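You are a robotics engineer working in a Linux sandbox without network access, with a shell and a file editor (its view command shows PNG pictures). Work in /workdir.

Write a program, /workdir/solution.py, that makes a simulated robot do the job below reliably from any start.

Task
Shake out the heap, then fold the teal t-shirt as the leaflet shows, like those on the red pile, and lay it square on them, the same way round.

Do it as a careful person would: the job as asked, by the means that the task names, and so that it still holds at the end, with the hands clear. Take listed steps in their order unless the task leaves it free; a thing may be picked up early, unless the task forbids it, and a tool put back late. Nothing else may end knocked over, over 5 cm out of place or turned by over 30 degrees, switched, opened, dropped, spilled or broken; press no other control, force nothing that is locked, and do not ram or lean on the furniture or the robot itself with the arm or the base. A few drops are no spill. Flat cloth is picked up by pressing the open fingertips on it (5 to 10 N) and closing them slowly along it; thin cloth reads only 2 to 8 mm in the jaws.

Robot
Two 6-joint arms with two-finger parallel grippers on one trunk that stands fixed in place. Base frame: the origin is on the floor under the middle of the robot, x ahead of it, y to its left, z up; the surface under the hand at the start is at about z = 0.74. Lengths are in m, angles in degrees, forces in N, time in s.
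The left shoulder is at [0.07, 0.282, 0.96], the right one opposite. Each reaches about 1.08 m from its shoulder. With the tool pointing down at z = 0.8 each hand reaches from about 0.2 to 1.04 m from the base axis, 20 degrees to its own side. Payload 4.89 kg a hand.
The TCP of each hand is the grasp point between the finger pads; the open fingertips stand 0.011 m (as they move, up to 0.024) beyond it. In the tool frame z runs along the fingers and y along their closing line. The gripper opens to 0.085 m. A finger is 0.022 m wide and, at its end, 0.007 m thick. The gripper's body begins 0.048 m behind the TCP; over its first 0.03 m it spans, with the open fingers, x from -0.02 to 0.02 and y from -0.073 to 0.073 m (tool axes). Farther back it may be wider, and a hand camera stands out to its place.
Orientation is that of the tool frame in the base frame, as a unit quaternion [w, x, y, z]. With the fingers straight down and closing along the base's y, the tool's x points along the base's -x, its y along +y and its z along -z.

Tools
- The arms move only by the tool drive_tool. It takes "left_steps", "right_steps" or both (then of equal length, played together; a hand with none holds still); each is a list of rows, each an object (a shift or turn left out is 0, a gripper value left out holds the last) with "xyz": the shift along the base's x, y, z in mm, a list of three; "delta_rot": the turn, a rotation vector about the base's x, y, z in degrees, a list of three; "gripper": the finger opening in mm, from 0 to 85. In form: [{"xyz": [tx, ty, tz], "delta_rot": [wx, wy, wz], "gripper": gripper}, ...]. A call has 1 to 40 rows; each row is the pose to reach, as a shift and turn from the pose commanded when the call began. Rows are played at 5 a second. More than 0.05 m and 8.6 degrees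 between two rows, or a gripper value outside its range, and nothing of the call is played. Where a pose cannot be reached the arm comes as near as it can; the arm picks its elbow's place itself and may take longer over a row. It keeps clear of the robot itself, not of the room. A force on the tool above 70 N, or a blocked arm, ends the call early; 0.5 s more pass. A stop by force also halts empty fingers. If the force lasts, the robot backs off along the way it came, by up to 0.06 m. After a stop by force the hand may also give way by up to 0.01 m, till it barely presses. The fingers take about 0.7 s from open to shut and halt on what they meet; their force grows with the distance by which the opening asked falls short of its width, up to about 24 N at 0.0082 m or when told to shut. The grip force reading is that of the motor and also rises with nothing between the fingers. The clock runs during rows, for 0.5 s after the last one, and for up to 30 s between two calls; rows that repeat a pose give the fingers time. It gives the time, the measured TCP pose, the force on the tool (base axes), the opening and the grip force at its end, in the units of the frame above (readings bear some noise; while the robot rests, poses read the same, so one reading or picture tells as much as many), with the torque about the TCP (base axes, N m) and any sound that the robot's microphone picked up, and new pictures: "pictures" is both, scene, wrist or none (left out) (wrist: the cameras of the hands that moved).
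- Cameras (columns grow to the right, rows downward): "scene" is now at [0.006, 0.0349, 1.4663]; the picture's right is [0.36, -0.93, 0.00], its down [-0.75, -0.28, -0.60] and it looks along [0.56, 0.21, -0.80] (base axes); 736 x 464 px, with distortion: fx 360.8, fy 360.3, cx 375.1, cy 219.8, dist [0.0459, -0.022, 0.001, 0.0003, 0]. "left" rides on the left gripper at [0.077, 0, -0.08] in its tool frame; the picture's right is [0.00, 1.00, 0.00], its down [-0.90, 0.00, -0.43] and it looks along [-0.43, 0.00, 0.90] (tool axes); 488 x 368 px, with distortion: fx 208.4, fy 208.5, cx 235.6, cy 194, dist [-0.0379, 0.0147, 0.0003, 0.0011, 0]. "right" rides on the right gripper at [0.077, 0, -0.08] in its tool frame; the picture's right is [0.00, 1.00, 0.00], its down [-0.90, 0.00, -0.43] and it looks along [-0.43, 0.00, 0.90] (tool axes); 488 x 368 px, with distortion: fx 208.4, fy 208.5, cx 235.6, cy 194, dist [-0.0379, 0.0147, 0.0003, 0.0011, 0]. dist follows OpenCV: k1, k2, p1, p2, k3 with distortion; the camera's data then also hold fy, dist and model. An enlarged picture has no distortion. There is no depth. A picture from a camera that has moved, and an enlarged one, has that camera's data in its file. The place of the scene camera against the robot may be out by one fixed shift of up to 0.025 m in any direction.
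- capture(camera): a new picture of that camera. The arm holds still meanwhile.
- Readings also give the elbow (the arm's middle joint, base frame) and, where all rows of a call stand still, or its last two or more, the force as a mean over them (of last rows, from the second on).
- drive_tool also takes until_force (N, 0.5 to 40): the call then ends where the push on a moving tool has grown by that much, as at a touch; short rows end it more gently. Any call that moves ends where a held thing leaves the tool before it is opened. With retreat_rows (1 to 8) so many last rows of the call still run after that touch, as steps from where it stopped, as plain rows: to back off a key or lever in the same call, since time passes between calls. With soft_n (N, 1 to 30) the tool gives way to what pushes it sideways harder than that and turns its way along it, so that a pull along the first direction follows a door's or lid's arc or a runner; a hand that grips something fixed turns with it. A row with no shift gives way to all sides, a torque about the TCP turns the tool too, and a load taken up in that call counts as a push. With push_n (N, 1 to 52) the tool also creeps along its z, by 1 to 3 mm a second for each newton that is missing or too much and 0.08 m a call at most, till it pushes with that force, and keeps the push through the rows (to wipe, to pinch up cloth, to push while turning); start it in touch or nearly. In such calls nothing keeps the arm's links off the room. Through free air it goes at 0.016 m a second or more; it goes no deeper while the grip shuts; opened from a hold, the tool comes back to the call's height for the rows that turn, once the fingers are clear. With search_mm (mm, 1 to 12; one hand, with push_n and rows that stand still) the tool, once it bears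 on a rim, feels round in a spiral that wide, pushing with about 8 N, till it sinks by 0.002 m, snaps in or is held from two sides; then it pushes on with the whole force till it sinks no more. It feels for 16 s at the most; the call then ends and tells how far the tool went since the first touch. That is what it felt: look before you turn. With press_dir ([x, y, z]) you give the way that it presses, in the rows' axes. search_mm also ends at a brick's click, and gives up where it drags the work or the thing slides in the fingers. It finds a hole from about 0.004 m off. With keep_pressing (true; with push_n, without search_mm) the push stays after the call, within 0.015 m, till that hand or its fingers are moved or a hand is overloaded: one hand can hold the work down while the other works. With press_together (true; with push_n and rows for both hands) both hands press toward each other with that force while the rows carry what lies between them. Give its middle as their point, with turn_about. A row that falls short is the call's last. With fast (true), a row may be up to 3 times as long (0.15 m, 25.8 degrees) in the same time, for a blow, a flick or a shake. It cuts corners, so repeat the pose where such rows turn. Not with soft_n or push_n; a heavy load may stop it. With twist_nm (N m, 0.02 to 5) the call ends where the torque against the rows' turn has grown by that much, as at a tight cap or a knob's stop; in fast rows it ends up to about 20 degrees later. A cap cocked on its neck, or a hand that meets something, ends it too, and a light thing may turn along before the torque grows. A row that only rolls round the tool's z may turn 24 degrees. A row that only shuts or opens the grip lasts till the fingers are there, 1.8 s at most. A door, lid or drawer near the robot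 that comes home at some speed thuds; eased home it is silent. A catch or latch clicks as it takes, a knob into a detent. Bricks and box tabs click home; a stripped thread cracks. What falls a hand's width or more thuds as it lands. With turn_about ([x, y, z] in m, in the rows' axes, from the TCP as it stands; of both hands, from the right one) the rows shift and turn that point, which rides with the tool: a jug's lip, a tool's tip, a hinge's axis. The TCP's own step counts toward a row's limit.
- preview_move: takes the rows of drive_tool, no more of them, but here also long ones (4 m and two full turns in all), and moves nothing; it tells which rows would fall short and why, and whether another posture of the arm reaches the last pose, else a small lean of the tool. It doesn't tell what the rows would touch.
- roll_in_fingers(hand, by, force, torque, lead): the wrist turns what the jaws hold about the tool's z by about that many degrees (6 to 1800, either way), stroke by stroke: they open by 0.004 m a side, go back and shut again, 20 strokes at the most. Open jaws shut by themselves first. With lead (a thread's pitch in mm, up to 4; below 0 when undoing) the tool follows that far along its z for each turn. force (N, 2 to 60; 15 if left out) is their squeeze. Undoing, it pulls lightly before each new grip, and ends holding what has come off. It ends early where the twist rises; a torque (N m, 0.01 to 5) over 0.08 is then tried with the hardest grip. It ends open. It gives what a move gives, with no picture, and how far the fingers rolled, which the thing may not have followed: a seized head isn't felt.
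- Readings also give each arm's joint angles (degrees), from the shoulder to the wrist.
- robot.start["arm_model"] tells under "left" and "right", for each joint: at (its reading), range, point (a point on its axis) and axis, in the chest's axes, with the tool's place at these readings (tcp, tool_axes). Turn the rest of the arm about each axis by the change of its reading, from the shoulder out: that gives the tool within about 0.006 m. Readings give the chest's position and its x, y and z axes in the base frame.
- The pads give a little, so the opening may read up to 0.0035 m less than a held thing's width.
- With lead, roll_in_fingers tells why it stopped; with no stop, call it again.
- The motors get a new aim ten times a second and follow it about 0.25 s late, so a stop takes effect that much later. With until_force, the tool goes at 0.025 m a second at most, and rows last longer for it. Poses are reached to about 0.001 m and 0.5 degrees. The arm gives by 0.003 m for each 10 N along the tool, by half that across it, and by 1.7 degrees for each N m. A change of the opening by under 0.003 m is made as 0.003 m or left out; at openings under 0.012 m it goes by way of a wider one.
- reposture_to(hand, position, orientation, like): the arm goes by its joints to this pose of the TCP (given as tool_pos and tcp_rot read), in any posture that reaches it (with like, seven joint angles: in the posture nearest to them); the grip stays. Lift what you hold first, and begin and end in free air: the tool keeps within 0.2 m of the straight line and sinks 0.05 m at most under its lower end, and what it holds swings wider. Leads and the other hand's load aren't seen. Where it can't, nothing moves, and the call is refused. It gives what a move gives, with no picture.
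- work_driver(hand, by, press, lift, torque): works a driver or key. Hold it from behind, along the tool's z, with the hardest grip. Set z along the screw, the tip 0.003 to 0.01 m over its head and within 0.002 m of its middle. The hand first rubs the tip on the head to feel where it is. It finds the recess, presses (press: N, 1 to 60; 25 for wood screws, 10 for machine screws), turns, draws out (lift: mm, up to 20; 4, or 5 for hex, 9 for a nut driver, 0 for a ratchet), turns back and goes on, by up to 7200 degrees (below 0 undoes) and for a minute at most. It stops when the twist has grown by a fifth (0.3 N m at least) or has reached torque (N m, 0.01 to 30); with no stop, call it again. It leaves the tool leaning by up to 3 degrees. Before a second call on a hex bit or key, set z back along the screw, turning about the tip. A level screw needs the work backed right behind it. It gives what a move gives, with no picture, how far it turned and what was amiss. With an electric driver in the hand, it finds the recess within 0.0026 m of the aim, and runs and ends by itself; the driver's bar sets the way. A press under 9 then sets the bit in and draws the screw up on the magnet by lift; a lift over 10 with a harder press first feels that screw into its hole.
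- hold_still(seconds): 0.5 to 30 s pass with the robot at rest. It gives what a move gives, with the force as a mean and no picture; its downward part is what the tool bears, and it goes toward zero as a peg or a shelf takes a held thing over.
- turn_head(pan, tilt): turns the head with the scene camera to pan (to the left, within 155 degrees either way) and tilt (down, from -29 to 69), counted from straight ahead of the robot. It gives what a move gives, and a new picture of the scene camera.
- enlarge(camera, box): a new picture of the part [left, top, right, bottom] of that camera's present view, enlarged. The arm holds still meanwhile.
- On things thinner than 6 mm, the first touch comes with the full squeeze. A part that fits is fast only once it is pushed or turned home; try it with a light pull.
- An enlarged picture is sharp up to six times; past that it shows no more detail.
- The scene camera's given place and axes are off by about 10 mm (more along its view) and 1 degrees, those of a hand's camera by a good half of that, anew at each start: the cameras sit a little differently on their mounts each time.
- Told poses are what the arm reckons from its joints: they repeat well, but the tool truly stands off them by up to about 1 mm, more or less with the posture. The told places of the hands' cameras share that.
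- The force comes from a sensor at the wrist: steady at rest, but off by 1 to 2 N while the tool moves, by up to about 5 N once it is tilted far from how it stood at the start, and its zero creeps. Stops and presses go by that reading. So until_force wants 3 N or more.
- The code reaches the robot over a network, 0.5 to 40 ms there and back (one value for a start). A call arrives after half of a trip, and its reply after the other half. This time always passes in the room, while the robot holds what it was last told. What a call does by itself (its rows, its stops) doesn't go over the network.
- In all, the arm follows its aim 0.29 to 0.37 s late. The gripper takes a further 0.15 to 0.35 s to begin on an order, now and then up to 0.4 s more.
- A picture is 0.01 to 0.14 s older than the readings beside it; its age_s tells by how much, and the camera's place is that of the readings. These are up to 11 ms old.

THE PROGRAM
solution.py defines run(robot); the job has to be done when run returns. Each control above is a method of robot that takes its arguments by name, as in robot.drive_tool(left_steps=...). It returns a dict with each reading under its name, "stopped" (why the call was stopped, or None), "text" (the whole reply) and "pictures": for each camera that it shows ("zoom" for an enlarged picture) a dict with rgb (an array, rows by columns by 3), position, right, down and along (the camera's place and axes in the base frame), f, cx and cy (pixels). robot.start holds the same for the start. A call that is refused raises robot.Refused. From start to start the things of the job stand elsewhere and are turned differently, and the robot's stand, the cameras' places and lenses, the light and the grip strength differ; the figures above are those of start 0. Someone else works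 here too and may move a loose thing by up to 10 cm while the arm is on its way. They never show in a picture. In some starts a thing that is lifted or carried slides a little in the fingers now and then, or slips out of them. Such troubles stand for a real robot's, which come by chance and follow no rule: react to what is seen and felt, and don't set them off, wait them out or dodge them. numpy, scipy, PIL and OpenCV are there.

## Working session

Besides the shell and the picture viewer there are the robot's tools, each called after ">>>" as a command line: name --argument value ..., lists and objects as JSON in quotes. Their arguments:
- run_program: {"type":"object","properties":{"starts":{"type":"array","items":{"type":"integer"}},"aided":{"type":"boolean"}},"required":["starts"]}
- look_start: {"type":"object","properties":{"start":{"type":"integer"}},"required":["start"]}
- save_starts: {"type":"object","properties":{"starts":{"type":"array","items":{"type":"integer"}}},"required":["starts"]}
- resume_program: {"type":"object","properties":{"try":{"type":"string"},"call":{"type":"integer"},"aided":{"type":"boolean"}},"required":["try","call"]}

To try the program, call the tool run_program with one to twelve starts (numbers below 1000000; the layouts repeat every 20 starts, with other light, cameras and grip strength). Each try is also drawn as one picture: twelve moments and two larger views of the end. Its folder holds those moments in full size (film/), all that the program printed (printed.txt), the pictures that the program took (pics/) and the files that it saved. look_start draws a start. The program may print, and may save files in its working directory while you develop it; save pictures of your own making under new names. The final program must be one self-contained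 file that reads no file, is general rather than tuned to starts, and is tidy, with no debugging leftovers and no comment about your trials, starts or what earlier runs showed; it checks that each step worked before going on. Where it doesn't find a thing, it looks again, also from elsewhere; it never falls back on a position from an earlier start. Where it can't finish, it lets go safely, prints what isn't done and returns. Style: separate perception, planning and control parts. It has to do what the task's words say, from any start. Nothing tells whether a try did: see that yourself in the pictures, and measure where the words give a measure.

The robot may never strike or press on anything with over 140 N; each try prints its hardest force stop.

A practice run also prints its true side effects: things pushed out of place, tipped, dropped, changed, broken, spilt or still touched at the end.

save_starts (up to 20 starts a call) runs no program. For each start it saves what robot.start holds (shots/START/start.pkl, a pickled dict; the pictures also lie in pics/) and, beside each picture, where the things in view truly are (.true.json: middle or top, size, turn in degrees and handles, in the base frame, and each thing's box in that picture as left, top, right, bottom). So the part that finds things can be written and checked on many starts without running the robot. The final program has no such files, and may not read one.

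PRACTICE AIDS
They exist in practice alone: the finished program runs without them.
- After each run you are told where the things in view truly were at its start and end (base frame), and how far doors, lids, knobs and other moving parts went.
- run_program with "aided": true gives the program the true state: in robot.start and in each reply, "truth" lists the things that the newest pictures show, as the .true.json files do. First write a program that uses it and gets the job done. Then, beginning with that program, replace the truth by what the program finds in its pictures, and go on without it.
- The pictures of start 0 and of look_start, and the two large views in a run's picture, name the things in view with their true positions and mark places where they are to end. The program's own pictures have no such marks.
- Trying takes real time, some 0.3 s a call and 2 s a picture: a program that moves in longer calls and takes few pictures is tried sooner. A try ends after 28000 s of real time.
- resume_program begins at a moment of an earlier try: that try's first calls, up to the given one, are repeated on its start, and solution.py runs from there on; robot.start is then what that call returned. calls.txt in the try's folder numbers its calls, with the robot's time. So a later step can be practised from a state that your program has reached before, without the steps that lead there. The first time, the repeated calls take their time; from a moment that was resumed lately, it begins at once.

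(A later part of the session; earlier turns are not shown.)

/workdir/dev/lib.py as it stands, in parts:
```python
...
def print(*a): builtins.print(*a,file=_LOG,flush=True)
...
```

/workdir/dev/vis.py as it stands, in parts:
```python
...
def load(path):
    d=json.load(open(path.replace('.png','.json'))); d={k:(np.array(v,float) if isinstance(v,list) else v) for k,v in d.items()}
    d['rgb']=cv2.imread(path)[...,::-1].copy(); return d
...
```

```bash
cd /workdir && cat dev/hook.py dev/e5.py dev/sheet.py
```

```text
# ---- development only: logging
import time as _time, builtins as _b
_LOG=open('log.txt','w'); _T0=_time.time()
def log(*a):
    np.set_printoptions(precision=3,suppress=True,linewidth=200)
    _b.print(*a,file=_LOG,flush=True)
class Spy:
    def __init__(s,r): s._r=r; s.start=r.start; s.Refused=r.Refused; s.truth=r.start.get('truth'); s.n=0
    def __getattr__(s,name):
        f=getattr(s._r,name)
        def call(**kw):
            r=f(**kw); s.n+=1
            if r.get('truth'): s.truth=r['truth']
            if 'left_tool_pos' in r:
                extra=[x[:230] for x in r['text'].split('\n') if not x.startswith(('left_','right_','chest','head','time_s','left joints','right joints'))]
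                log(f"  #{s.n} {name[:5]} t={r['time_s']} r={_time.time()-_T0:.0f}",*[f"{h[0]}{np.round(r[h+'_tool_pos'],3).tolist()} F{r[h+'_ft_force']} o{r[h+'_opening']*1000:.1f} g{r[h+'_grip_force']}" for h in HANDS if h+'_steps' in kw],*(['>>']+extra if extra else []))
            elif name=='preview_move': log(f'  #{s.n} preview',r['text'][:400].replace('\n',' | '))
            else:
                t=s.teal() if r.get('truth') else None
                log(f'  #{s.n} {name}',*([ 'TRUE',t['own_corners'],t['neck'],'top',t['top_z'],'open',t['lies_open'],'box',t['corners']] if t else []))
            return r
        return call
    def teal(s):
        for t in s.truth or []:
            if t['name'].startswith('teal'): return t
def layout(robot):
    L={(598,325):0,(552,99):1,(652,221):2,(608,203):3,(617,401):4,(693,371):5,(608,176):6,(550,109):7,(667,254):8,(650,169):9,(560,287):10,(610,412):11,(647,336):12,(642,334):13,(590,388):14,(520,313):15,(541,282):16,(655,368):17,(517,215):18,(592,251):19}
    p=np.array(robot.start['left_tool_pos'][:2])*1000
    return L[min(L,key=lambda k:np.linalg.norm(p-k))]
_NS=[0]
def snap(tag,view,centre=None,half=0.3,z=0.745,marks=(),lines=()):
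    _NS[0]+=1
    if centre is None: im=view.rgb[...,::-1].copy()
    else:
        res=2*half/480; X,Y=np.meshgrid(centre[0]+half-np.arange(480)*res,centre[1]+half-np.arange(480)*res,indexing='ij')
        uv=view.project(np.stack([X,Y,np.full_like(X,z)],-1)).astype(np.float32)
        im=cv2.remap(view.rgb,uv[...,0],uv[...,1],cv2.INTER_CUBIC)[...,::-1].copy()
        px=lambda p:np.round((np.array(centre[:2])+half-np.asarray(p)[...,:2])[...,::-1]/res).astype(np.int32)
        for m in marks: cv2.circle(im,tuple(int(v) for v in px(m)),3,(0,0,255),1)
        for l in lines: cv2.polylines(im,[px(l)],True,(255,0,255),1)
    cv2.imwrite(f's{_NS[0]:02d}_{tag}.jpg',im,[cv2.IMWRITE_JPEG_QUALITY,93])
class X:
    def __init__(s,robot):
        s.r=robot; s.arms=Arms(robot); s.eyes=Eyes(robot)
        s.eyes.aim(3,50); s.eyes.calibrate(s.arms); log('cal',s.eyes.error*1000); s.rest()
        v=s.eyes.whole(); s.table=find_table(v); s.c=s.teal(v).mean(0)
        s.pile0=blobs(v,red_mask(v),0.77,0.005)[0]
    def rest(s,hands=HANDS): s.arms.move({h:REST[h] for h in hands},speed=0.65)
    def teal(s,v,z=0.743): return [b for b in blobs(v,teal_mask(v),z,0.003) if s.table.margin(b.mean(0))>0.0 and (not len(s.table.leaflet) or cv2.pointPolygonTest(s.table.leaflet.astype(np.float32),tuple(b.mean(0)),False)<0)][0]
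    def look(s,tag,rad=0.3,z=0.743):
        s.v=s.eyes.near(s.c,rad); o=s.teal(s.v,z); s.c=(o.min(0)+o.max(0))/2; snap(tag,s.v,s.c,rad,z); return o
    def wrist(s,h,tag): snap(tag,View(s.r.capture(camera=h)['pictures'][h]))
    def grab(s,G,force=7,h0=0.005,hover=0.07):
        s.arms.move({h:g.pose(TABLE_Z+hover) for h,g in G.items()},speed=0.5)
        s.arms.move({h:g.pose(TABLE_Z+h0) for h,g in G.items()},speed=0.15)
        ok=s.arms.pinch({h:g.width*1000 for h,g in G.items()},force); log('pinch',ok,[s.arms.opening(h) for h in G]); return ok
    def scoop(s,S,depth,via=None):
        A=s.arms
        A.move({h:([via[h]] if via else [])+[g.pose(-0.015,0.06)] for h,g in S.items()},speed=0.5)
        A.move({h:g.pose(-0.015,0.006) for h,g in S.items()},speed=0.15)
        A.play({h:[g.pose(-0.015,-0.006)] for h,g in S.items()},until_force=3)
        z0=np.mean([A.pose(h).tip[2]-g.pose(0,0).tip[2] for h,g in S.items()]); log('z0',z0); z0=np.clip(z0+0.0007,-0.001,0.002)
        A.play({h:[g.pose(d,z0) for d in np.linspace(-0.005,depth,4)] for h,g in S.items()})
        A.set_grip(S,0); log('scoop',[A.opening(h) for h in S]); return all(A.holds(h) for h in S)
    def release(s,hands,go,mode):
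        A=s.arms; P={h:A.pose(h) for h in hands}; m=lambda p,d,z,o:p.moved(at_height(d*go[:2],z),o)
        if mode=='base': W={h:release_way(p,go,22) for h,p in P.items()}
        elif mode=='high': W={h:[m(p,0,0,50),m(p,0.02,0.01,50),m(p,0.04,0.07,50)] for h,p in P.items()}
        elif mode=='drag': W={h:[m(p,0,0,9),m(p,0.045,0.003,9),m(p,0.06,0.06,30)] for h,p in P.items()}
        elif mode=='low': W={h:[m(p,0,0,22),m(p,0.055,-0.004,22),m(p,0.065,0.06,22)] for h,p in P.items()}
        A.set_grip(hands,next(iter(W.values()))[0].grip); A.move({h:w[1:] for h,w in W.items()},speed=0.12)
    def side(s,fit,side,V):
        F=fit.frame; C=fit.corners; across=F.turn([0,-side]); A=s.arms; mode=V['rel']
        cuff=C['tip',side]-C['cuff',side]; n=unit(left_of(cuff))*side
        gs=Grasp(C['cuff',side]+V['at']*cuff,n); e=unit(C['armpit',side]-C['hem',side]); gh=Grasp(C['hem',side]+0.016*e,left_of(e)*side)
        far,near=('left','right') if side>0 else ('right','left')
        G={far:gs,near:gh}
        for h,g in G.items(): g.yaw=jaw_yaw(h,g.spot,g.outward,0)
        if V.get('pleat'): gs.rim=-0.003; gs.edge=C['cuff',side]+0.5*cuff; gs.yaw=jaw_yaw(far,gs.spot,cuff,-60*side)
        if V.get('sscoop') and side>0:
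            ok=s.scoop({far:Scoop(gs.edge,n,gs.yaw,V['sscoop'],0.04)},0.025); s.wrist(far,'sscoop')
            A.set_grip([far],40); A.move({far:[A.pose(far).moved(at_height(n*0.05,0.01)),A.pose(far).moved(at_height(n*0.05,0.1))]}); s.rest()
            V=dict(V,sscoop=0); return s.side(fit_pattern(s.look('flat'),pattern(),[0]),side,V)
        s.grab(G); W={}
        for h,g in G.items():
            flap=abs(F.local(g.held)[1])-FOLD_V-(0.008 if V.get('pleat') and h==far else 0)*-1
            W[h]=fold_way(g,across,flap,2*flap-(V['short'] if h==far else 0.006),V['slean'] if h==far else 15,V['sh'] if h==far else 0.02)
        A.move(W,speed=0.16); s.release(G,across,mode); s.rest()
    def hem(s,fit,V):
        F=fit.frame; C=fit.corners; u=F.turn([1,0]); G={}; A=s.arms
        e=C['hem',1]-C['hem',-1]; mid=(C['hem',1]+C['hem',-1])/2
        for h in HANDS: G[h]=Grasp(mid+unit(e)*SIDE[h]*V['hv'],-u,V['hw'],V['hrim'],F.angle-90*SIDE[h])
        s.grab(G,force=8,h0=0.007); W={}
        for h,g in G.items():
            flap=0.215-F.local(g.held)[0]; W[h]=fold_way(g,u,flap,2*flap-0.004,V['hlean'],V['hh'])
        A.move(W,speed=0.18); s.release(G,u,V['hrel']); s.rest(); B=fit_box(s.look('hem',0.3,0.75),F.angle); s.look('packet',0.16,0.75)
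        if V['pass']:
            P=lambda h,d,z:Pose(at_height(B.frame.world([d,SIDE[h]*0.058]),TABLE_Z+z),attitude(B.frame.angle-90*SIDE[h]),0)
            A.move({h:P(h,0.02,0.08) for h in HANDS},speed=0.5)
            A.move({h:[P(h,0.02,V['pass']+0.004),P(h,0.06,V['pass']),P(h,0.11,V['pass']-0.003),P(h,0.12,0.07)] for h in HANDS},speed=0.1); s.rest(); s.look('passed',0.16,0.75)
        return fit_box(s.teal(s.v,0.75),F.angle)
    def pile(s):
        c=s.pile0.mean(0); out=[]
        for yaw in(-80,100):
            R=attitude(yaw,14,yaw); cam=at_height(c,1.13); tip=cam-R.apply([0.077,0,-0.08-TIP])
            s.arms.move({'right':[Pose(tip,attitude(10),85),Pose(tip,R,85)] if yaw>0 else Pose(tip,R,85)},speed=0.6)
            v=View(s.r.capture(camera='right')['pictures']['right']); o=blobs(v,red_mask(v),0.772,0.01)[0]; b=fit_box(o,collar_heading(o)); out.append(b)
        s.arms.move({'right':Pose(tip,attitude(10))},speed=0.6)
        return Box(Frame((out[0].frame.origin+out[1].frame.origin)/2,(out[0].frame.angle+out[1].frame.angle)/2),0.229,0.189)
    def twist(s,B,goal):
        A=s.arms; c=B.frame.origin; turn=wrap(goal.angle-B.frame.angle,180)+5
        A.move({'right':[Pose(at_height(c,0.83),attitude(-45),85)]},speed=0.5); A.move({'right':Pose(at_height(c,0.742),attitude(-45),85)},speed=0.15)
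        p=A.pose('right'); n=math.ceil(turn/8); A.play({'right':[Pose(p.tip+at_height(goal.origin-c,0)*f,attitude(-45+turn*f),85) for f in np.arange(n+1)/n]},push_n=4)
        A.move({'right':[A.pose('right').moved([0,0,0.1]),Pose(at_height(c,0.95),attitude(45))]},speed=0.4); s.rest(); s.c=goal.origin
        return fit_box(s.look('twist',0.16,0.75),goal.angle)
    def turn_over(s,B,P,V):
        A=s.arms; F=B.frame; a=wrap(F.angle-180); k=V['skew']; ln=V['lean']; ug=V['ug']-B.length/2; S={}
        for h,g in SIDE.items():
            S[h]=Scoop(F.world([ug,-g*B.width/2]),heading(a+g*(90+k)),a-g*(180-k),ln,V['open'])
        via={h:Pose(S[h].pose(-0.015,0.14).tip,attitude(a-90*g,ln/2,a+90*g),V['open']*1000) for h,g in SIDE.items()}
        log('needs',[arm_needs(h,S[h].pose(0,0)) for h in HANDS])
        s.scoop(S,V['depth'],via); snap('held',s.eyes.near(F.origin,0.2))
        T={h:F.local(A.pose(h).tip) for h in HANDS}; half=abs(T['left'][1]-T['right'][1])/2-V['slack']; ug=(T['left'][0]+T['right'][0])/2; L=ug+B.length/2; log('half',half,'L',L)
        def pair(Fr,u,z,roll,toward,lean=ln): return {h:Pose(at_height(Fr.world([u,g*half]),z),attitude(Fr.angle-g*(180-roll),lean,Fr.angle+g*toward),0) for h,g in SIDE.items()}
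        G=Frame(F.world([-B.length/2,0]),a); Q=P.frame; Z=0.782; go=lambda K,v:A.move({h:[q[h] for q in K] for h in HANDS},speed=v)
        go([pair(G,-L*0.92,TABLE_Z+L*0.38,k+15,90+k*0.8),pair(G,-L*0.65,TABLE_Z+L*0.75,k+35,90+k*0.5),pair(G,-L*0.3,TABLE_Z+L*1.05,70,90),pair(G,-L*0.2,Z+L+0.05,90,90)],0.2)
        snap('hang',s.eyes.near(G.origin-[0.04,0],0.2,0.89))
        u0=-B.length/2+V['u0']
        go([pair(Q,u0,Z+L+0.035,V['roll0'],V['tw0'])],0.22)
        snap('hang',s.eyes.near(Q.world([u0,0]),0.2,0.89))
        ke=V['skew1']; r0=V['roll0']; t0=V['tw0']; ue=ug+V['du']
        go([pair(Q,u0+(ue-u0)*f,Z+V['zend']*f+L*z,r0+(180-ke-r0)*t,t0+(90-ke-t0)*t*t) for f,z,t in((0,1.0,0),(0.2,0.9,0.25),(0.5,0.72,0.55),(0.8,0.42,0.85),(1,0,1))],0.13)
        A.set_grip(HANDS,V['rel_open']); W={}
        for h,g in SIDE.items():
            p=A.pose(h); o=heading(Q.angle+g*(90-ke)); W[h]=[p.moved(at_height(o*0.045,0.008)),p.moved(at_height(o*0.06,0.1))]
        A.move(W,speed=0.1); A.move({'left':[Pose(np.array([0.5,0.1,1.0]),attitude(0)),REST['left']]},speed=0.6)
        c=Q.origin; R=attitude(Q.angle,14,Q.angle); A.move({'right':Pose(at_height(c,1.13)-R.apply([0.077,0,-0.08-TIP]),R,85)},speed=0.5)
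        v=View(s.r.capture(camera='right')['pictures']['right']); snap('end',v,c,0.16,0.79); A.move({'right':Pose(np.array([0.55,-0.7,1.1]),attitude(0))},speed=0.6); snap('end',s.eyes.near(c,0.2))
    def flat(s,V):
        P=s.pile(); s.rest()
        fit=fit_pattern(s.look('flat'),pattern(),[0])
        for side,done in((1,(1,)),(-1,(1,-1))):
            s.side(fit,side,V); fit=fit_pattern(s.look('side'),pattern(done),[fit.frame.angle])
        B=s.hem(fit,V); log('box',B)
        B=s.twist(B,Frame(np.array([0.56,0.03]),180)); log('box',B)
        s.turn_over(B,P,V)
    # ---- heap
    def corner(s,o,tip,hand):
        ring=o[np.linalg.norm(o-tip,axis=1)<0.04]
        out=unit(tip-ring.mean(0)); g=Grasp(tip,out,0.036,0.010); g.yaw=jaw_yaw(hand,g.spot,out); log('corner',hand,tip,arm_needs(hand,g.pose(0.81))); return g
    def far_end(s,o,p,hand): return s.corner(o,o[np.argmax(np.linalg.norm(o-p,axis=1))],hand)
    def drag(s,length,V):
        A=s.arms; T=s.table; x=max(T.near+0.24,0.45); a=max(s.pile0[:,1].max()+0.05,-0.14); b=a+length+0.03; p=A.pose('left'); R=attitude(0)
        P=lambda y,z:within_reach('left',Pose(np.array([x,y,TABLE_Z+z]),R,0))
        top=P(a+0.05,length+0.1)
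        A.move({'left':[Pose(at_height(0.5*(p.tip[:2]+top.tip[:2]),TABLE_Z+0.6*length),R,0),top]},speed=0.35)
        p=A.pose('left'); A.play({'left':[p.moved([0,0,z]) for z in(-0.09,0,-0.09,0,-0.09,-0.03)]},fast=True)
        snap('hang',s.eyes.around([top.tip+[0,.2,0.05],top.tip-[0,.2,length+.1]]))
        A.move({'left':[P(a+0.06,length*0.95),P(a+(b-a)*0.55,length*0.42),P(b,0.03)]},speed=0.3)
        s.c=np.array([x,(a+b)/2])
    def spread(s,w0,w1,depth,yc,V,xe=0.34):
        A=s.arms; z=TABLE_Z+depth+0.07
        two=lambda x,z,w:{h:within_reach(h,Pose(np.array([x,yc+SIDE[h]*w/2,z]),attitude(0),0)) for h in HANDS}
        go=lambda K,v:A.move({h:[q[h] for q in K] for h in HANDS},speed=v)
        xm=xe+depth*0.6
        A.move({h:A.pose(h).moved([0,0,0.08]) for h in HANDS},speed=0.22); go([two(xm,z,w0-0.04)],0.3)
        for w in np.arange(w0,w1+1e-3,0.02):
            go([two(xm,z,w)],0.1); r=s.r.hold_still(seconds=0.5); f=r['right_ft_force'][1]-r['left_ft_force'][1]; log('span',w,f,r['left_opening'],r['right_opening'])
            if f>3: break
        P={h:A.pose(h) for h in HANDS}; A.play({h:[p.moved(d) for d in([0.04,0,0.05],[-0.04,0,-0.03],[0.04,0,0.05],[-0.04,0,-0.03],[0,0,0],[0,0,0])] for h,p in P.items()},fast=True)
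        snap('curtain',s.eyes.around([[xm,yc+.33,z+.05],[xm,yc-.33,.74]]))
        w-=0.01; xs=xe+depth+0.02
        go([two(xs,z,w),two(xs-0.02,TABLE_Z+depth*0.95,w),two(xe+depth*0.45,TABLE_Z+depth*0.42,w),two(xe,0.77,w)],0.3)
        A.set_grip(HANDS,45); A.move({h:[A.pose(h).moved([0,0,0.12]),REST[h]] for h in HANDS},speed=0.5); s.c=np.array([xe+depth/2,yc])
        return s.look('spread',0.36),[np.array([xe,yc+SIDE[h]*w/2]) for h in HANDS]
    def heap(s,V):
        A=s.arms; o=s.look('heap',0.2,0.76); c=o.mean(0)
        if V['first']=='top':
            A.move({'left':Pose(at_height(c,0.88),attitude(0),50)},speed=0.5); A.move({'left':Pose(at_height(c,0.785),attitude(0),50)},speed=0.2); A.set_grip(['left'],0); L=0.34
        else:
            o=s.look('heap',0.2,0.745); s.grab({'left':s.far_end(o,c,'left')},hover=0.13); L=0.52
        s.drag(L,V); p=A.pose('left').tip[:2]
        A.set_grip(['left'],50); A.move({'left':[A.pose('left').moved([0,0,0.15]),REST['left']]},speed=0.5)
        o=s.look('laid',0.36); s.grab({'left':s.far_end(o,p,'left')},hover=0.1)
        s.drag(0.53,V); o=s.look('laid',0.36); s.grab({'right':s.far_end(o,A.pose('left').tip[:2],'right')},hover=0.1)
        yc=max(s.pile0[:,1].max()+0.33,0.1); yc=min(yc,s.table.left-0.3)
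        o,(a,b)=s.spread(0.42,0.52,0.33,yc,V)
        F=Frame((a+b)/2,0); uv=F.local(o); tip=o[np.argmax(np.where(uv[:,0]>0.18,uv[:,0]+0.5*np.abs(uv[:,1]),0))]
        h1='left' if F.local(tip)[1]>0 else 'right'
        s.grab({h1:s.corner(o,tip,h1),other(h1):s.far_end(o,tip,other(h1))},hover=0.1)
        s.spread(0.42,0.52,0.34,yc,V)
BASE=dict(rel='base',at=0.62,short=0.014,slean=30,sh=0.02,hv=0.058,hw=0.03,hrim=0.006,hlean=25,hh=0.026,hrel='low',skew=18,lean=45,ug=0.17,open=0.06,depth=0.025,slack=0.002,u0=0.03,roll0=120,tw0=62,skew1=10,du=0.0,zend=0.024,rel_open=25,first='top'); BASE['pass']=0
VAR={3:dict(rel='high',sh=0.045,slean=40,short=0.02,hrel='high',hh=0.05,hlean=40),
     5:dict(rel='drag',slean=40,hrel='drag',hlean=40,lean=35,open=0.07),
     10:{'pleat':1,'slean':45,'pass':0.016},
     12:{'sscoop':40,'rel':'drag','hlean':5,'pass':0.02,'lean':52},
     13:{'rel':'high','sh':0.06,'slean':45,'short':0.026,'hlean':40,'pass':0.013,'u0':0.05},
     16:{'rel':'low','slean':10,'sh':0.022,'hlean':10,'hh':0.02,'depth':0.035},
     17:{'at':0.8,'slean':45,'hw':0.024,'hv':0.065,'hrel':'drag','pass':0.016,'roll0':95,'tw0':85,'u0':0.0},
     6:{'at':0.8,'rel':'drag','slean':50,'sh':0.028,'hv':0.05,'hlean':45,'hh':0.032,'pass':0.016,'skew':25,'skew1':25},
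     0:{},2:{},7:dict(first='edge'),11:dict(first='edge')}
def run(robot):
    robot=Spy(robot); k=layout(robot); V=dict(BASE,**VAR[k]); log(k,VAR[k]); x=X(robot)
    try: x.heap(V) if k in(0,2,4,7,9,11,15,18) else x.flat(V)
    except Exception:
        import traceback; log(traceback.format_exc())
import sys,glob,cv2,numpy as np,os
sys.path.insert(0,'dev'); from montage import montage
# usage: sheet.py run width starts tags   (tag or tag:k for the k-th of that tag, -1 last)
run,w,starts,tags=sys.argv[1],int(sys.argv[2]),sys.argv[3].split(','),sys.argv[4].split(',')
ims=[];lab=[]
for s in starts:
    for t in tags:
        name,_,k=t.partition(':'); fs=sorted(glob.glob(f'runs/{run}_start{s}/s*_{name}.jpg'))
        try: im=cv2.imread(fs[int(k or -1)])
        except IndexError: im=np.zeros((10,10,3),np.uint8)
        h=max(im.shape[:2]); sq=np.zeros((h,h,3),np.uint8); sq[:im.shape[0],:im.shape[1]]=im
        ims.append(sq); lab.append(f'{s} {t}')
cols=int(sys.argv[5]) if len(sys.argv)>5 else len(tags)
if os.path.exists('v/a.png'): os.remove('v/a.png')
cv2.imwrite('v/a.png',montage(ims,cols,w,lab))
```

```bash
cd /workdir && python dev/sheet.py 008 260 3,12,13,16 flat:0,side:0,side:1,packet,twist,held,hang:1,end:0 8; ls runs/008_start3; cat runs/008_start16/printed.txt | head; tail -50 runs/008_start16/log.txt | cut -c1-330
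```

```text
calls.txt
film
film.png
log.txt
pics
printed.txt
s01_flat.jpg
s02_side.jpg
s03_side.jpg
s04_hem.jpg
s05_packet.jpg
s06_twist.jpg
s07_held.jpg
s08_hang.jpg
s09_hang.jpg
s10_end.jpg
s11_end.jpg
solution.py
  #30 enlarge TRUE [[0.224, -0.093, 0.742], [0.234, 0.107, 0.76], [0.576, 0.026, 0.755], [0.57, -0.186, 0.742]] [0.661, 0.065, 0.742] top 0.769 open 0.8 box [[0.224, -0.093, 0.742], [0.57, -0.186, 0.742], [0.659, 0.147, 0.745], [0.23, 0.161, 0.751]]
  #31 drive t=39.3 r=304 l[0.244, -0.073, 0.834] F[0.6, -0.2, 0.0] o30.4 g0.0 r[0.542, -0.154, 0.834] F[0.4, 0.0, -0.3] o30.4 g0.1
  #32 drive t=41.3 r=318 l[0.244, -0.073, 0.769] F[0.1, -0.2, -0.1] o30.4 g0.1 r[0.541, -0.155, 0.769] F[1.4, 0.4, 0.3] o30.4 g0.1
  #33 drive t=44.0 r=363 l[0.245, -0.073, 0.766] F[-0.5, 0.7, 5.5] o4.2 g25.6 r[0.541, -0.155, 0.767] F[1.7, -0.2, 7.0] o3.4 g25.7
pinch True [3.4, 4.2]
  #34 drive t=47.0 r=462 l[0.245, 0.007, 0.781] F[0.3, -0.1, -0.5] o3.4 g25.9 r[0.542, 0.073, 0.782] F[0.0, 0.7, 0.3] o3.4 g25.7
  #35 drive t=48.2 r=487 l[0.245, 0.007, 0.781] F[0.2, 0.1, -0.5] o21.7 g0.1 r[0.542, 0.073, 0.782] F[0.4, 0.4, -0.8] o22.4 g0.1
  #36 drive t=50.0 r=509 l[0.246, 0.072, 0.841] F[0.5, 0.6, -1.1] o21.7 g0.1 r[0.543, 0.138, 0.841] F[0.4, 0.6, -1.0] o22.4 g0.0
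  #37 drive t=51.8 r=513 l[0.42, 0.56, 1.104] F[-0.1, 0.1, 0.0] o21.7 g0.0 r[0.4, -0.519, 1.104] F[0.9, -0.2, 0.1] o22.4 g0.1
  #38 enlarge TRUE [[0.229, 0.029, 0.756], [0.229, 0.099, 0.76], [0.573, 0.024, 0.755], [0.565, 0.109, 0.755]] [0.656, 0.056, 0.742] top 0.772 open 0.54 box [[0.225, 0.152, 0.751], [0.223, -0.029, 0.748], [0.647, -0.035, 0.746], [0.655, 0.138, 0.745]]
  #39 drive t=54.7 r=517 l[0.249, 0.118, 0.834] F[-0.1, -0.2, 0.2] o29.6 g0.1 r[0.248, 0.001, 0.834] F[0.4, -0.5, 0.1] o30.4 g0.1
  #40 drive t=55.9 r=526 l[0.248, 0.118, 0.772] F[0.2, 0.0, 0.3] o29.6 g0.0 r[0.249, 0.002, 0.771] F[0.4, -0.2, 0.9] o30.4 g0.0
  #41 drive t=61.8 r=640 l[0.249, 0.118, 0.768] F[-1.7, -1.0, 8.4] o4.9 g7.2 r[0.249, 0.002, 0.768] F[0.4, 0.3, 7.7] o5.3 g5.5
pinch True [4.8999999999999995, 5.3]
  #42 drive t=66.4 r=756 l[0.599, 0.115, 0.782] F[0.2, -1.0, 0.3] o4.6 g6.6 r[0.598, -0.002, 0.78] F[0.0, 0.0, 0.2] o4.9 g4.2
  #43 drive t=67.6 r=776 l[0.599, 0.115, 0.782] F[0.2, -0.7, 0.0] o22.4 g0.1 r[0.598, -0.002, 0.78] F[0.2, -0.5, -0.2] o21.7 g0.1
  #44 drive t=69.5 r=802 l[0.664, 0.114, 0.841] F[0.0, -0.5, -0.5] o22.4 g0.0 r[0.664, -0.002, 0.84] F[1.6, 0.0, 0.1] o21.7 g0.0
  #45 drive t=71.2 r=805 l[0.419, 0.56, 1.104] F[0.2, -0.2, 0.5] o22.4 g0.0 r[0.399, -0.519, 1.104] F[0.4, 1.4, -0.1] o21.7 g0.2
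  #46 enlarge TRUE [[0.618, 0.026, 0.758], [0.608, 0.096, 0.77], [0.571, 0.022, 0.749], [0.563, 0.108, 0.75]] [0.653, 0.055, 0.742] top 0.788 open 0.29 box [[0.432, -0.032, 0.754], [0.643, -0.036, 0.745], [0.648, 0.143, 0.751], [0.441, 0.156, 0.755]]
  #47 enlarge TRUE [[0.618, 0.026, 0.758], [0.608, 0.096, 0.77], [0.571, 0.022, 0.749], [0.563, 0.108, 0.75]] [0.653, 0.055, 0.742] top 0.788 open 0.29 box [[0.432, -0.032, 0.754], [0.643, -0.036, 0.745], [0.648, 0.143, 0.751], [0.441, 0.156, 0.755]]
box Box(frame=Frame(origin=array([0.545, 0.059]), angle=np.float64(-3.012225996726352)), length=np.float64(0.22480664248524754), width=np.float64(0.18685463130305985))
  #48 drive t=73.6 r=810 r[0.545, 0.058, 0.854] F[0.7, -0.7, -0.5] o85.1 g0.1
  #49 drive t=74.8 r=819 r[0.546, 0.059, 0.766] F[0.7, -0.3, 0.3] o85.1 g0.2
  #50 drive t=80.3 r=916 r[0.561, 0.029, 0.76] F[0.0, 0.5, 3.9] o85.1 g0.7
  #51 drive t=82.3 r=933 r[0.545, 0.059, 0.972] F[0.5, 0.5, -0.3] o85.1 g0.1
  #52 drive t=84.7 r=936 l[0.42, 0.561, 1.104] F[-0.2, -0.1, -0.2] o22.4 g0.0 r[0.4, -0.519, 1.104] F[0.9, -0.4, -0.2] o85.1 g0.1
  #53 enlarge TRUE [[0.486, 0.061, 0.756], [0.494, -0.002, 0.761], [0.537, 0.065, 0.75], [0.542, -0.023, 0.749]] [0.453, 0.035, 0.742] top 0.783 open 0.29 box [[0.449, -0.047, 0.746], [0.662, -0.072, 0.758], [0.678, 0.113, 0.754], [0.468, 0.126, 0.743]]
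box Box(frame=Frame(origin=array([0.556, 0.028]), angle=np.float64(176.5)), length=np.float64(0.23748902747691084), width=np.float64(0.18675502402658573))
needs [(0.3197555718061832, -158.1794406920572), (0.33153040187012617, 137.9480700420244)]
  #54 drive t=87.4 r=940 l[0.51, 0.126, 0.84] F[-0.2, 3.0, -2.9] o60.4 g0.0 r[0.499, -0.064, 0.839] F[1.1, -1.1, 0.8] o60.0 g0.0
  #55 drive t=89.2 r=949 l[0.511, 0.124, 0.784] F[-0.5, 3.2, -2.8] o60.4 g0.1 r[0.499, -0.064, 0.785] F[0.2, -1.2, 1.1] o60.0 g0.0
  #56 drive t=90.4 r=959 l[0.51, 0.125, 0.778] F[-0.5, 2.9, -2.9] o60.4 g0.0 r[0.498, -0.064, 0.778] F[0.8, -1.3, 1.8] o60.0 g0.0 >> stopped in row 1 (right hand): the force on the tool changed by as much as was asked; the commanded pose now lies on the row's line, as far along as the tool got
z0 -0.0006222352489796967
  #57 drive t=91.7 r=974 l[0.523, 0.077, 0.779] F[-0.7, 3.5, -2.8] o60.4 g0.9 r[0.517, -0.018, 0.778] F[-0.5, -1.5, 1.7] o60.0 g0.6
  #58 drive t=95.1 r=1042 l[0.523, 0.077, 0.779] F[-0.5, 3.5, -3.1] o8.4 g22.4 r[0.517, -0.018, 0.779] F[0.3, -0.8, 0.2] o9.1 g25.6
scoop [8.4, 9.1]
  #59 enlarge TRUE [[0.491, 0.037, 0.758], [0.501, 0.016, 0.766], [0.547, 0.054, 0.752], [0.549, -0.012, 0.766]] [0.465, 0.032, 0.742] top 0.799 open 0.22 box [[0.452, 0.01, 0.762], [0.659, -0.074, 0.756], [0.675, 0.115, 0.752], [0.46, 0.068, 0.754]]
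half 0.029296351869555592 L 0.14962414047989414
  #60 drive t=98.1 r=1113 l[0.648, 0.068, 0.999] F[-0.3, 1.8, -4.0] o7.6 g21.4 r[0.643, -0.024, 0.998] F[1.0, -0.9, -0.2] o8.7 g25.4
  #61 enlarge TRUE [[0.645, 0.019, 1.002], [0.653, 0.015, 0.998], [0.645, 0.051, 0.957], [0.646, -0.028, 0.96]] [0.598, 0.029, 1.01] top 1.042 open 0.09 box [[0.628, 0.113, 0.878], [0.616, -0.069, 0.864], [0.645, -0.072, 0.865], [0.652, 0.115, 0.87]]
  #62 drive t=101.3 r=1173 l[0.359, -0.39, 0.983] F[-0.1, 1.9, -3.4] o7.6 g20.6 r[0.396, -0.469, 0.984] F[1.9, -1.4, 0.4] o8.7 g24.8
  #63 enlarge TRUE [[0.387, -0.429, 0.976], [0.392, -0.433, 0.97], [0.344, -0.415, 0.948], [0.379, -0.485, 0.949]] [0.356, -0.433, 1.013] top 1.019 open 0.1 box [[0.301, -0.364, 0.867], [0.365, -0.535, 0.866], [0.411, -0.493, 0.975], [0.389, -0.38, 0.999]]
  #64 drive t=104.2 r=1217 l[0.463, -0.338, 0.823] F[-1.0, 2.9, -2.1] o7.2 g19.9 r[0.502, -0.421, 0.823] F[1.7, -3.2, 2.1] o8.7 g24.1
  #65 drive t=105.6 r=1234 l[0.463, -0.338, 0.823] F[-0.4, 2.8, -2.5] o25.1 g0.0 r[0.502, -0.421, 0.823] F[1.5, -2.4, 1.1] o24.7 g0.0
  #66 drive t=107.8 r=1254 l[0.447, -0.28, 0.923] F[-0.4, 2.7, -3.7] o25.1 g0.1 r[0.537, -0.471, 0.923] F[1.7, -2.3, 0.2] o24.7 g0.1
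  #67 drive t=110.1 r=1258 l[0.419, 0.56, 1.104] F[0.5, 0.3, -0.3] o25.1 g0.0
  #68 drive t=111.8 r=1260 r[0.501, -0.372, 1.033] F[1.5, -0.2, -0.1] o85.1 g0.1
  #69 capture TRUE [[0.525, -0.366, 0.79], [0.536, -0.426, 0.783], [0.468, -0.385, 0.811], [0.485, -0.454, 0.8]] [0.552, -0.389, 0.802] top 0.84 open 0.23 box [[0.354, -0.341, 0.795], [0.396, -0.523, 0.792], [0.563, -0.463, 0.796], [0.521, -0.329, 0.808]]
  #70 drive t=113.2 r=1263 r[0.55, -0.701, 1.124] F[1.0, -0.1, -0.1] o85.1 g0.1
  #71 enlarge TRUE [[0.525, -0.366, 0.79], [0.536, -0.426, 0.783], [0.468, -0.385, 0.811], [0.485, -0.454, 0.8]] [0.552, -0.389, 0.802] top 0.84 open 0.23 box [[0.354, -0.341, 0.795], [0.396, -0.523, 0.792], [0.563, -0.463, 0.796], [0.521, -0.329, 0.808]]
```

View /workdir/v/a.png

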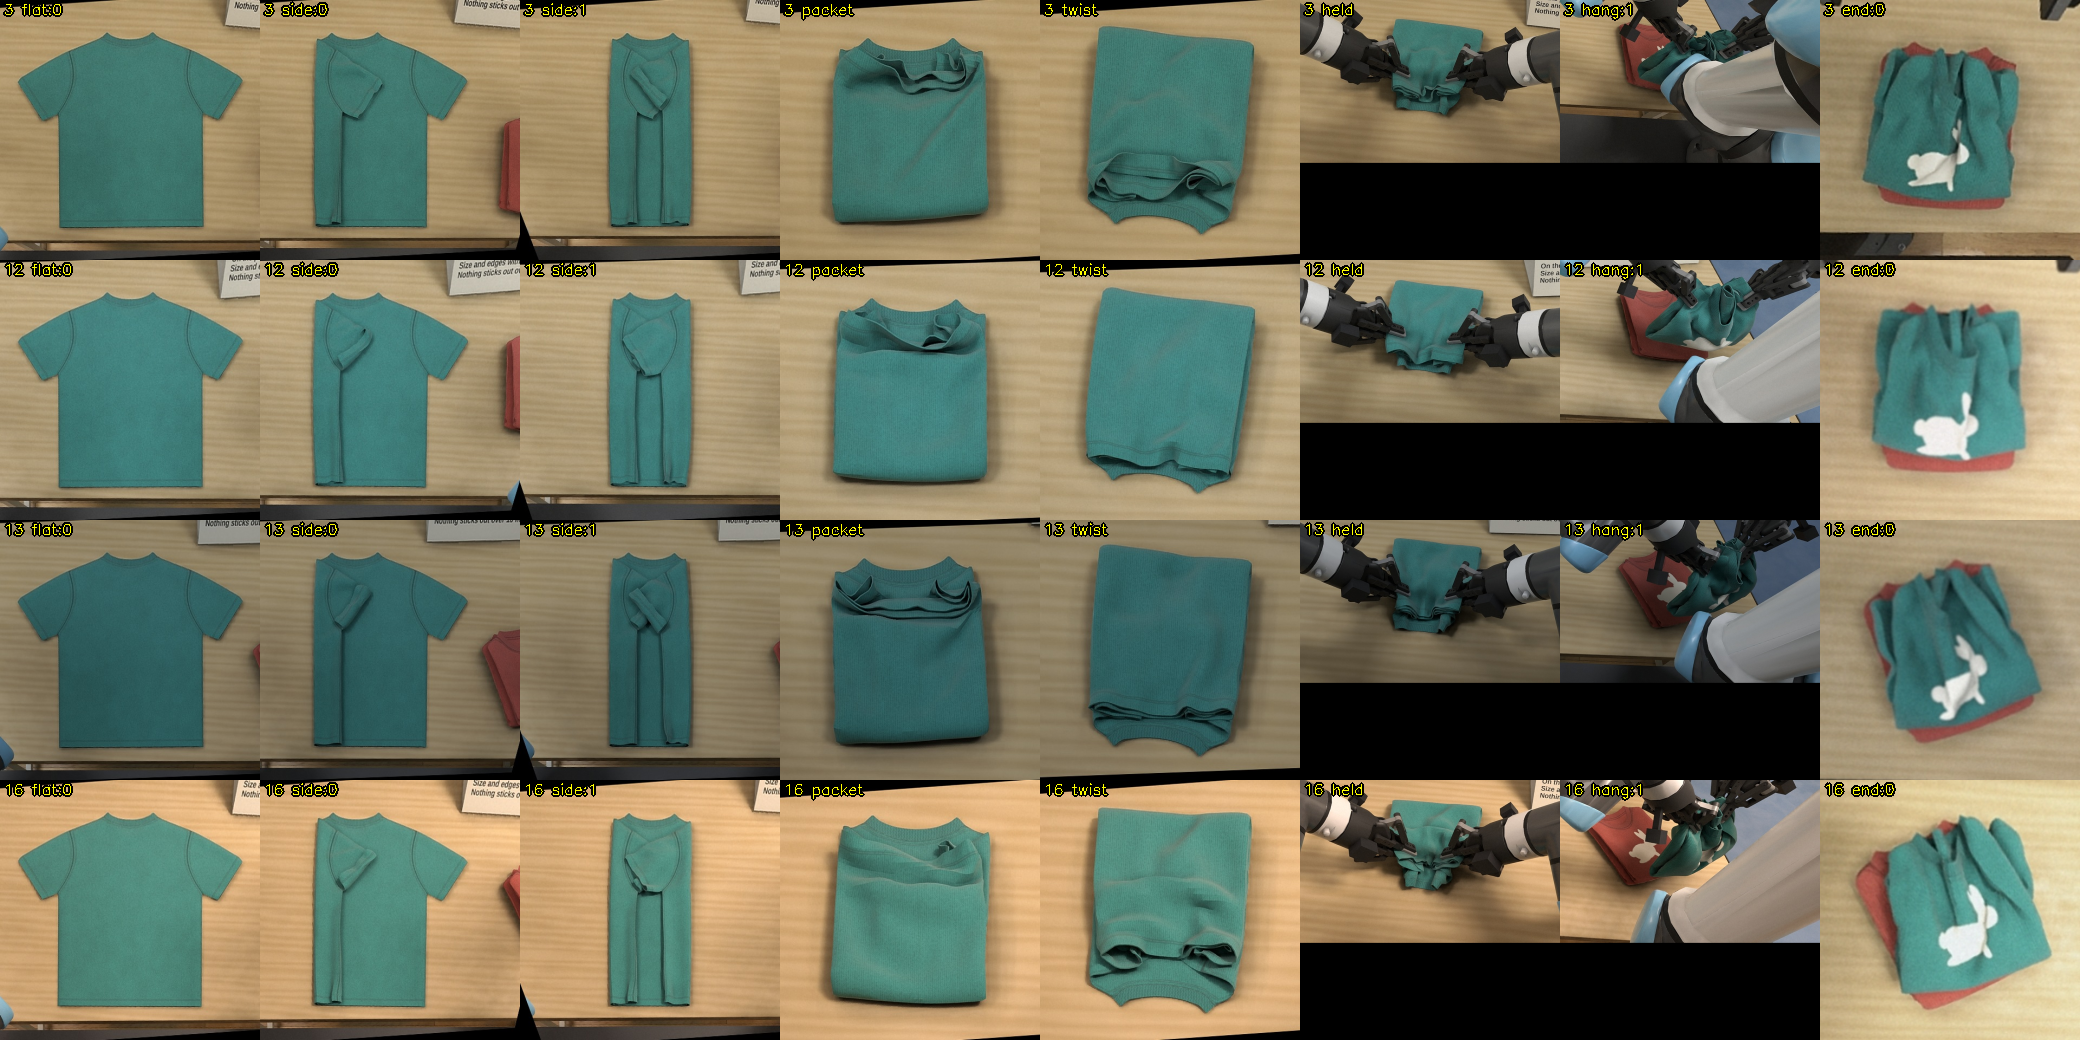

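View /workdir/start0/pics/000_scene.png

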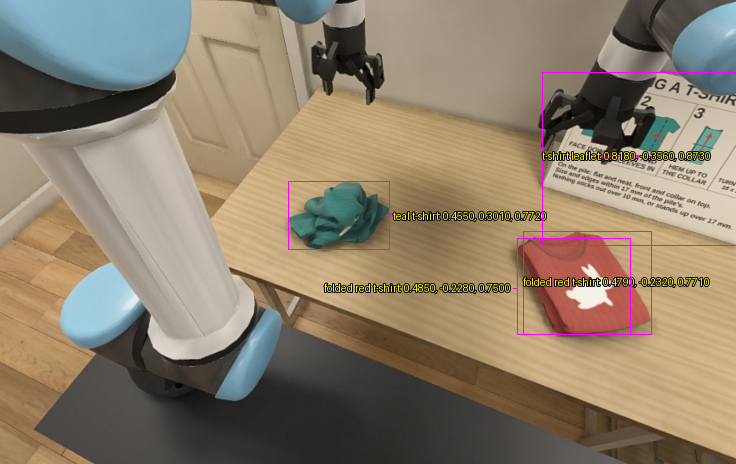

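```bash
cd /workdir && python dev/sheet.py 008 280 2,7,11 heap:0,laid:0,laid:1,curtain:0,spread:0,curtain:1,spread:1 7; cat dev/t2.py dev/vis.py dev/montage.py; grep -E "span|corner|pinch" runs/008_start2/log.txt runs/008_start7/log.txt runs/008_start11/log.txt | cut -c1-150; python - <<'E'
import json,glob
for k in range(20):
    T=[]
    for f in glob.glob(f'shots/{k}/pics/*scene*.true.json')+glob.glob(f'shots/{k}/*scene*.true.json'): T=json.load(open(f))
    if k==0: print(json.dumps(T)[:2500])
E
```

```text
import sys,glob; sys.path.insert(0,'dev')
exec(''.join(open(f).read() for f in sorted(glob.glob('src/[abc]_*.py'))))
from vis import load
from montage import montage
ims=[]
for s in (0,2,7,11):
    fs=sorted(glob.glob(f'runs/008_start{s}/pics/*zoom*.png'))[6:]
    for f in fs:
        v=View(load(f)); m=teal_mask(v); b=blobs(v,m,0.743,0.005)
        if not b: continue
        h=find_hem(b[0]); print(s,f[-12:],'area %.3f print %.4f'%(area_of(b[0]),print_area(v,b[0],0.743)),h and (h.origin.round(3),round(h.angle)))
        if s==0: im=v.rgb[...,::-1].copy(); im[m]=(255,0,255); ims.append(im)
cv2.imwrite('v/a.png',montage(ims,4,300))
import json, numpy as np, cv2
def load(path):
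    d=json.load(open(path.replace('.png','.json'))); d={k:(np.array(v,float) if isinstance(v,list) else v) for k,v in d.items()}
    d['rgb']=cv2.imread(path)[...,::-1].copy(); return d
def project(pic,P):
    d=np.asarray(P,float)-pic['position']; z=d@pic['along']; x=d@pic['right']/z; y=d@pic['down']/z
    k=pic.get('dist')
    if k is not None:
        r2=x*x+y*y; s=1+k[0]*r2+k[1]*r2*r2+k[4]*r2**3
        x,y=x*s+2*k[2]*x*y+k[3]*(r2+2*x*x),y*s+k[2]*(r2+2*y*y)+2*k[3]*x*y
    return np.stack([pic['cx']+pic['f']*x,pic['cy']+pic.get('fy',pic['f'])*y],-1)
def ortho(pic,x0,x1,y0,y1,z=0.743,res=0.001):
    X,Y=np.meshgrid(np.arange(x1,x0,-res),np.arange(y1,y0,-res),indexing='ij')
    uv=project(pic,np.stack([X,Y,np.full_like(X,z)],-1)).astype(np.float32)
    return cv2.remap(pic['rgb'],uv[...,0],uv[...,1],cv2.INTER_CUBIC)
import cv2, numpy as np
def montage(ims, cols, w=None, labels=None):
    out=[]
    w=w or ims[0].shape[1]
    h=max(int(round(i.shape[0]*w/i.shape[1])) for i in ims)
    for k,i in enumerate(ims):
        if i.ndim==2: i=cv2.cvtColor(i.astype(np.uint8),cv2.COLOR_GRAY2BGR)
        hh=int(round(i.shape[0]*w/i.shape[1]))
        t=np.zeros((h,w,3),np.uint8); t[:hh]=cv2.resize(i,(w,hh),interpolation=cv2.INTER_AREA if w<i.shape[1] else cv2.INTER_CUBIC)
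        if labels: 
            cv2.putText(t,str(labels[k]),(3,14),0,0.5,(0,0,0),3);cv2.putText(t,str(labels[k]),(3,14),0,0.5,(0,255,255),1)
        out.append(t)
    while len(out)%cols: out.append(np.zeros_like(out[0]))
    return np.vstack([np.hstack(out[r:r+cols]) for r in range(0,len(out),cols)])
if __name__=='__main__':
    import sys,os
    o,cols,w=sys.argv[1],int(sys.argv[2]),int(sys.argv[3])
    fs=sys.argv[4:]
    cv2.imwrite(o,montage([cv2.imread(f) for f in fs],cols,w,[os.path.basename(f)[:-4] for f in fs]))
runs/008_start2/log.txt:corner left [0.31  0.004] (0.3708138757487981, 11.611203601547912)
runs/008_start2/log.txt:pinch True [3.6]
runs/008_start2/log.txt:corner right [ 0.413 -0.041] (0.4432404653461751, -55.28784954666096)
runs/008_start2/log.txt:pinch True [6.8]
runs/008_start2/log.txt:span 0.42 0.7 0.0032 0.004
runs/008_start2/log.txt:span 0.44 0.8 0.0032 0.004
runs/008_start2/log.txt:span 0.46 2.4000000000000004 0.0036 0.004
runs/008_start2/log.txt:span 0.48000000000000004 4.0 0.0036 0.004
runs/008_start2/log.txt:corner right [ 0.631 -0.018] (0.5858938218032165, 33.39466077979747)
runs/008_start2/log.txt:corner left [0.3   0.328] (0.18800800216559518, 36.55699854085976)
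runs/008_start2/log.txt:pinch True [4.0, 3.6]
runs/008_start2/log.txt:span 0.42 0.9 0.0036 0.0024
runs/008_start2/log.txt:span 0.44 4.1 0.0036 0.0024
runs/008_start7/log.txt:corner left [0.575 0.053] (0.5056434464640877, 50.34191698821922)
runs/008_start7/log.txt:pinch True [5.3]
runs/008_start7/log.txt:corner left [0.544 0.035] (0.5045047382578471, 11.460327284351145)
runs/008_start7/log.txt:pinch True [3.5]
runs/008_start7/log.txt:corner right [ 0.641 -0.027] (0.6092376935239799, -9.990893192330732)
runs/008_start7/log.txt:pinch True [2.4]
runs/008_start7/log.txt:span 0.42 0.8999999999999999 0.0029 0.0024
runs/008_start7/log.txt:span 0.44 1.9000000000000001 0.0029 0.0024
runs/008_start7/log.txt:span 0.46 2.5 0.0029 0.0024
runs/008_start7/log.txt:span 0.48000000000000004 4.6 0.0029 0.0024
runs/008_start7/log.txt:corner right [ 0.638 -0.019] (0.593882447793247, 26.569904973768086)
runs/008_start7/log.txt:corner left [0.299 0.318] (0.19073288783573028, 38.26889644766177)
runs/008_start7/log.txt:pinch True [2.0, 5.3]
runs/008_start7/log.txt:span 0.42 1.7000000000000002 0.0048 0.002
runs/008_start7/log.txt:span 0.44 3.9000000000000004 0.0048 0.002
runs/008_start11/log.txt:corner left [0.522 0.401] (0.33893757264581376, -71.15267151823984)
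runs/008_start11/log.txt:pinch False [0.0]
runs/008_start11/log.txt:corner left [0.463 0.206] (0.3417566550975036, 10.570066519570009)
runs/008_start11/log.txt:pinch True [2.4]
runs/008_start11/log.txt:corner right [0.452 0.058] (0.5398810005131012, -46.3432505313624)
runs/008_start11/log.txt:pinch True [5.2]
runs/008_start11/log.txt:span 0.42 2.3 0.0024 0.0048
runs/008_start11/log.txt:span 0.44 4.8 0.0024 0.0048
runs/008_start11/log.txt:corner left [0.63  0.387] (0.4504787260749616, -56.735419240939)
runs/008_start11/log.txt:corner right [ 0.336 -0.006] (0.42303519755298175, -54.84567995688291)
runs/008_start11/log.txt:pinch True [3.2, 6.8]
runs/008_start11/log.txt:span 0.42 0.6000000000000001 0.0032 0.004
runs/008_start11/log.txt:span 0.44 2.0 0.0032 0.004
runs/008_start11/log.txt:span 0.46 3.6 0.0032 0.004
{"time_s": 0.0, "things": [{"name": "teal t-shirt", "centre": [0.455, 0.301, 0.772], "corners": [[0.357, 0.345, 0.742], [0.526, 0.201, 0.744], [0.556, 0.25, 0.744], [0.407, 0.418, 0.748]], "top_z": 0.851, "own_corners": [[0.534, 0.305, 0.741], [0.462, 0.296, 0.741], [0.406, 0.399, 0.741], [0.51, 0.224, 0.741]], "lies_open": 0.2, "neck": [0.371, 0.323, 0.745], "box": [288, 181, 389, 249]}, {"name": "folded red t-shirt", "centre": [0.479, -0.232, 0.771], "size": [0.189, 0.229, 0.021], "yaw": -60.0, "tilt": 0, "foot_top_z": [0.761, 0.782], "box": [523, 231, 651, 334]}, {"name": "folded red t-shirt", "centre": [0.485, -0.228, 0.75], "size": [0.189, 0.229, 0.021], "yaw": -63.0, "tilt": 0, "foot_top_z": [0.738, 0.762], "box": [517, 238, 630, 334]}, {"name": "t-shirt leaflet", "centre": [0.818, -0.356, 0.873], "size": [0.42, 0.193, 0.265], "yaw": -94.0, "tilt": 0, "foot_top_z": [0.74, 1.005], "box": [542, 72, 772, 245]}]}
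```

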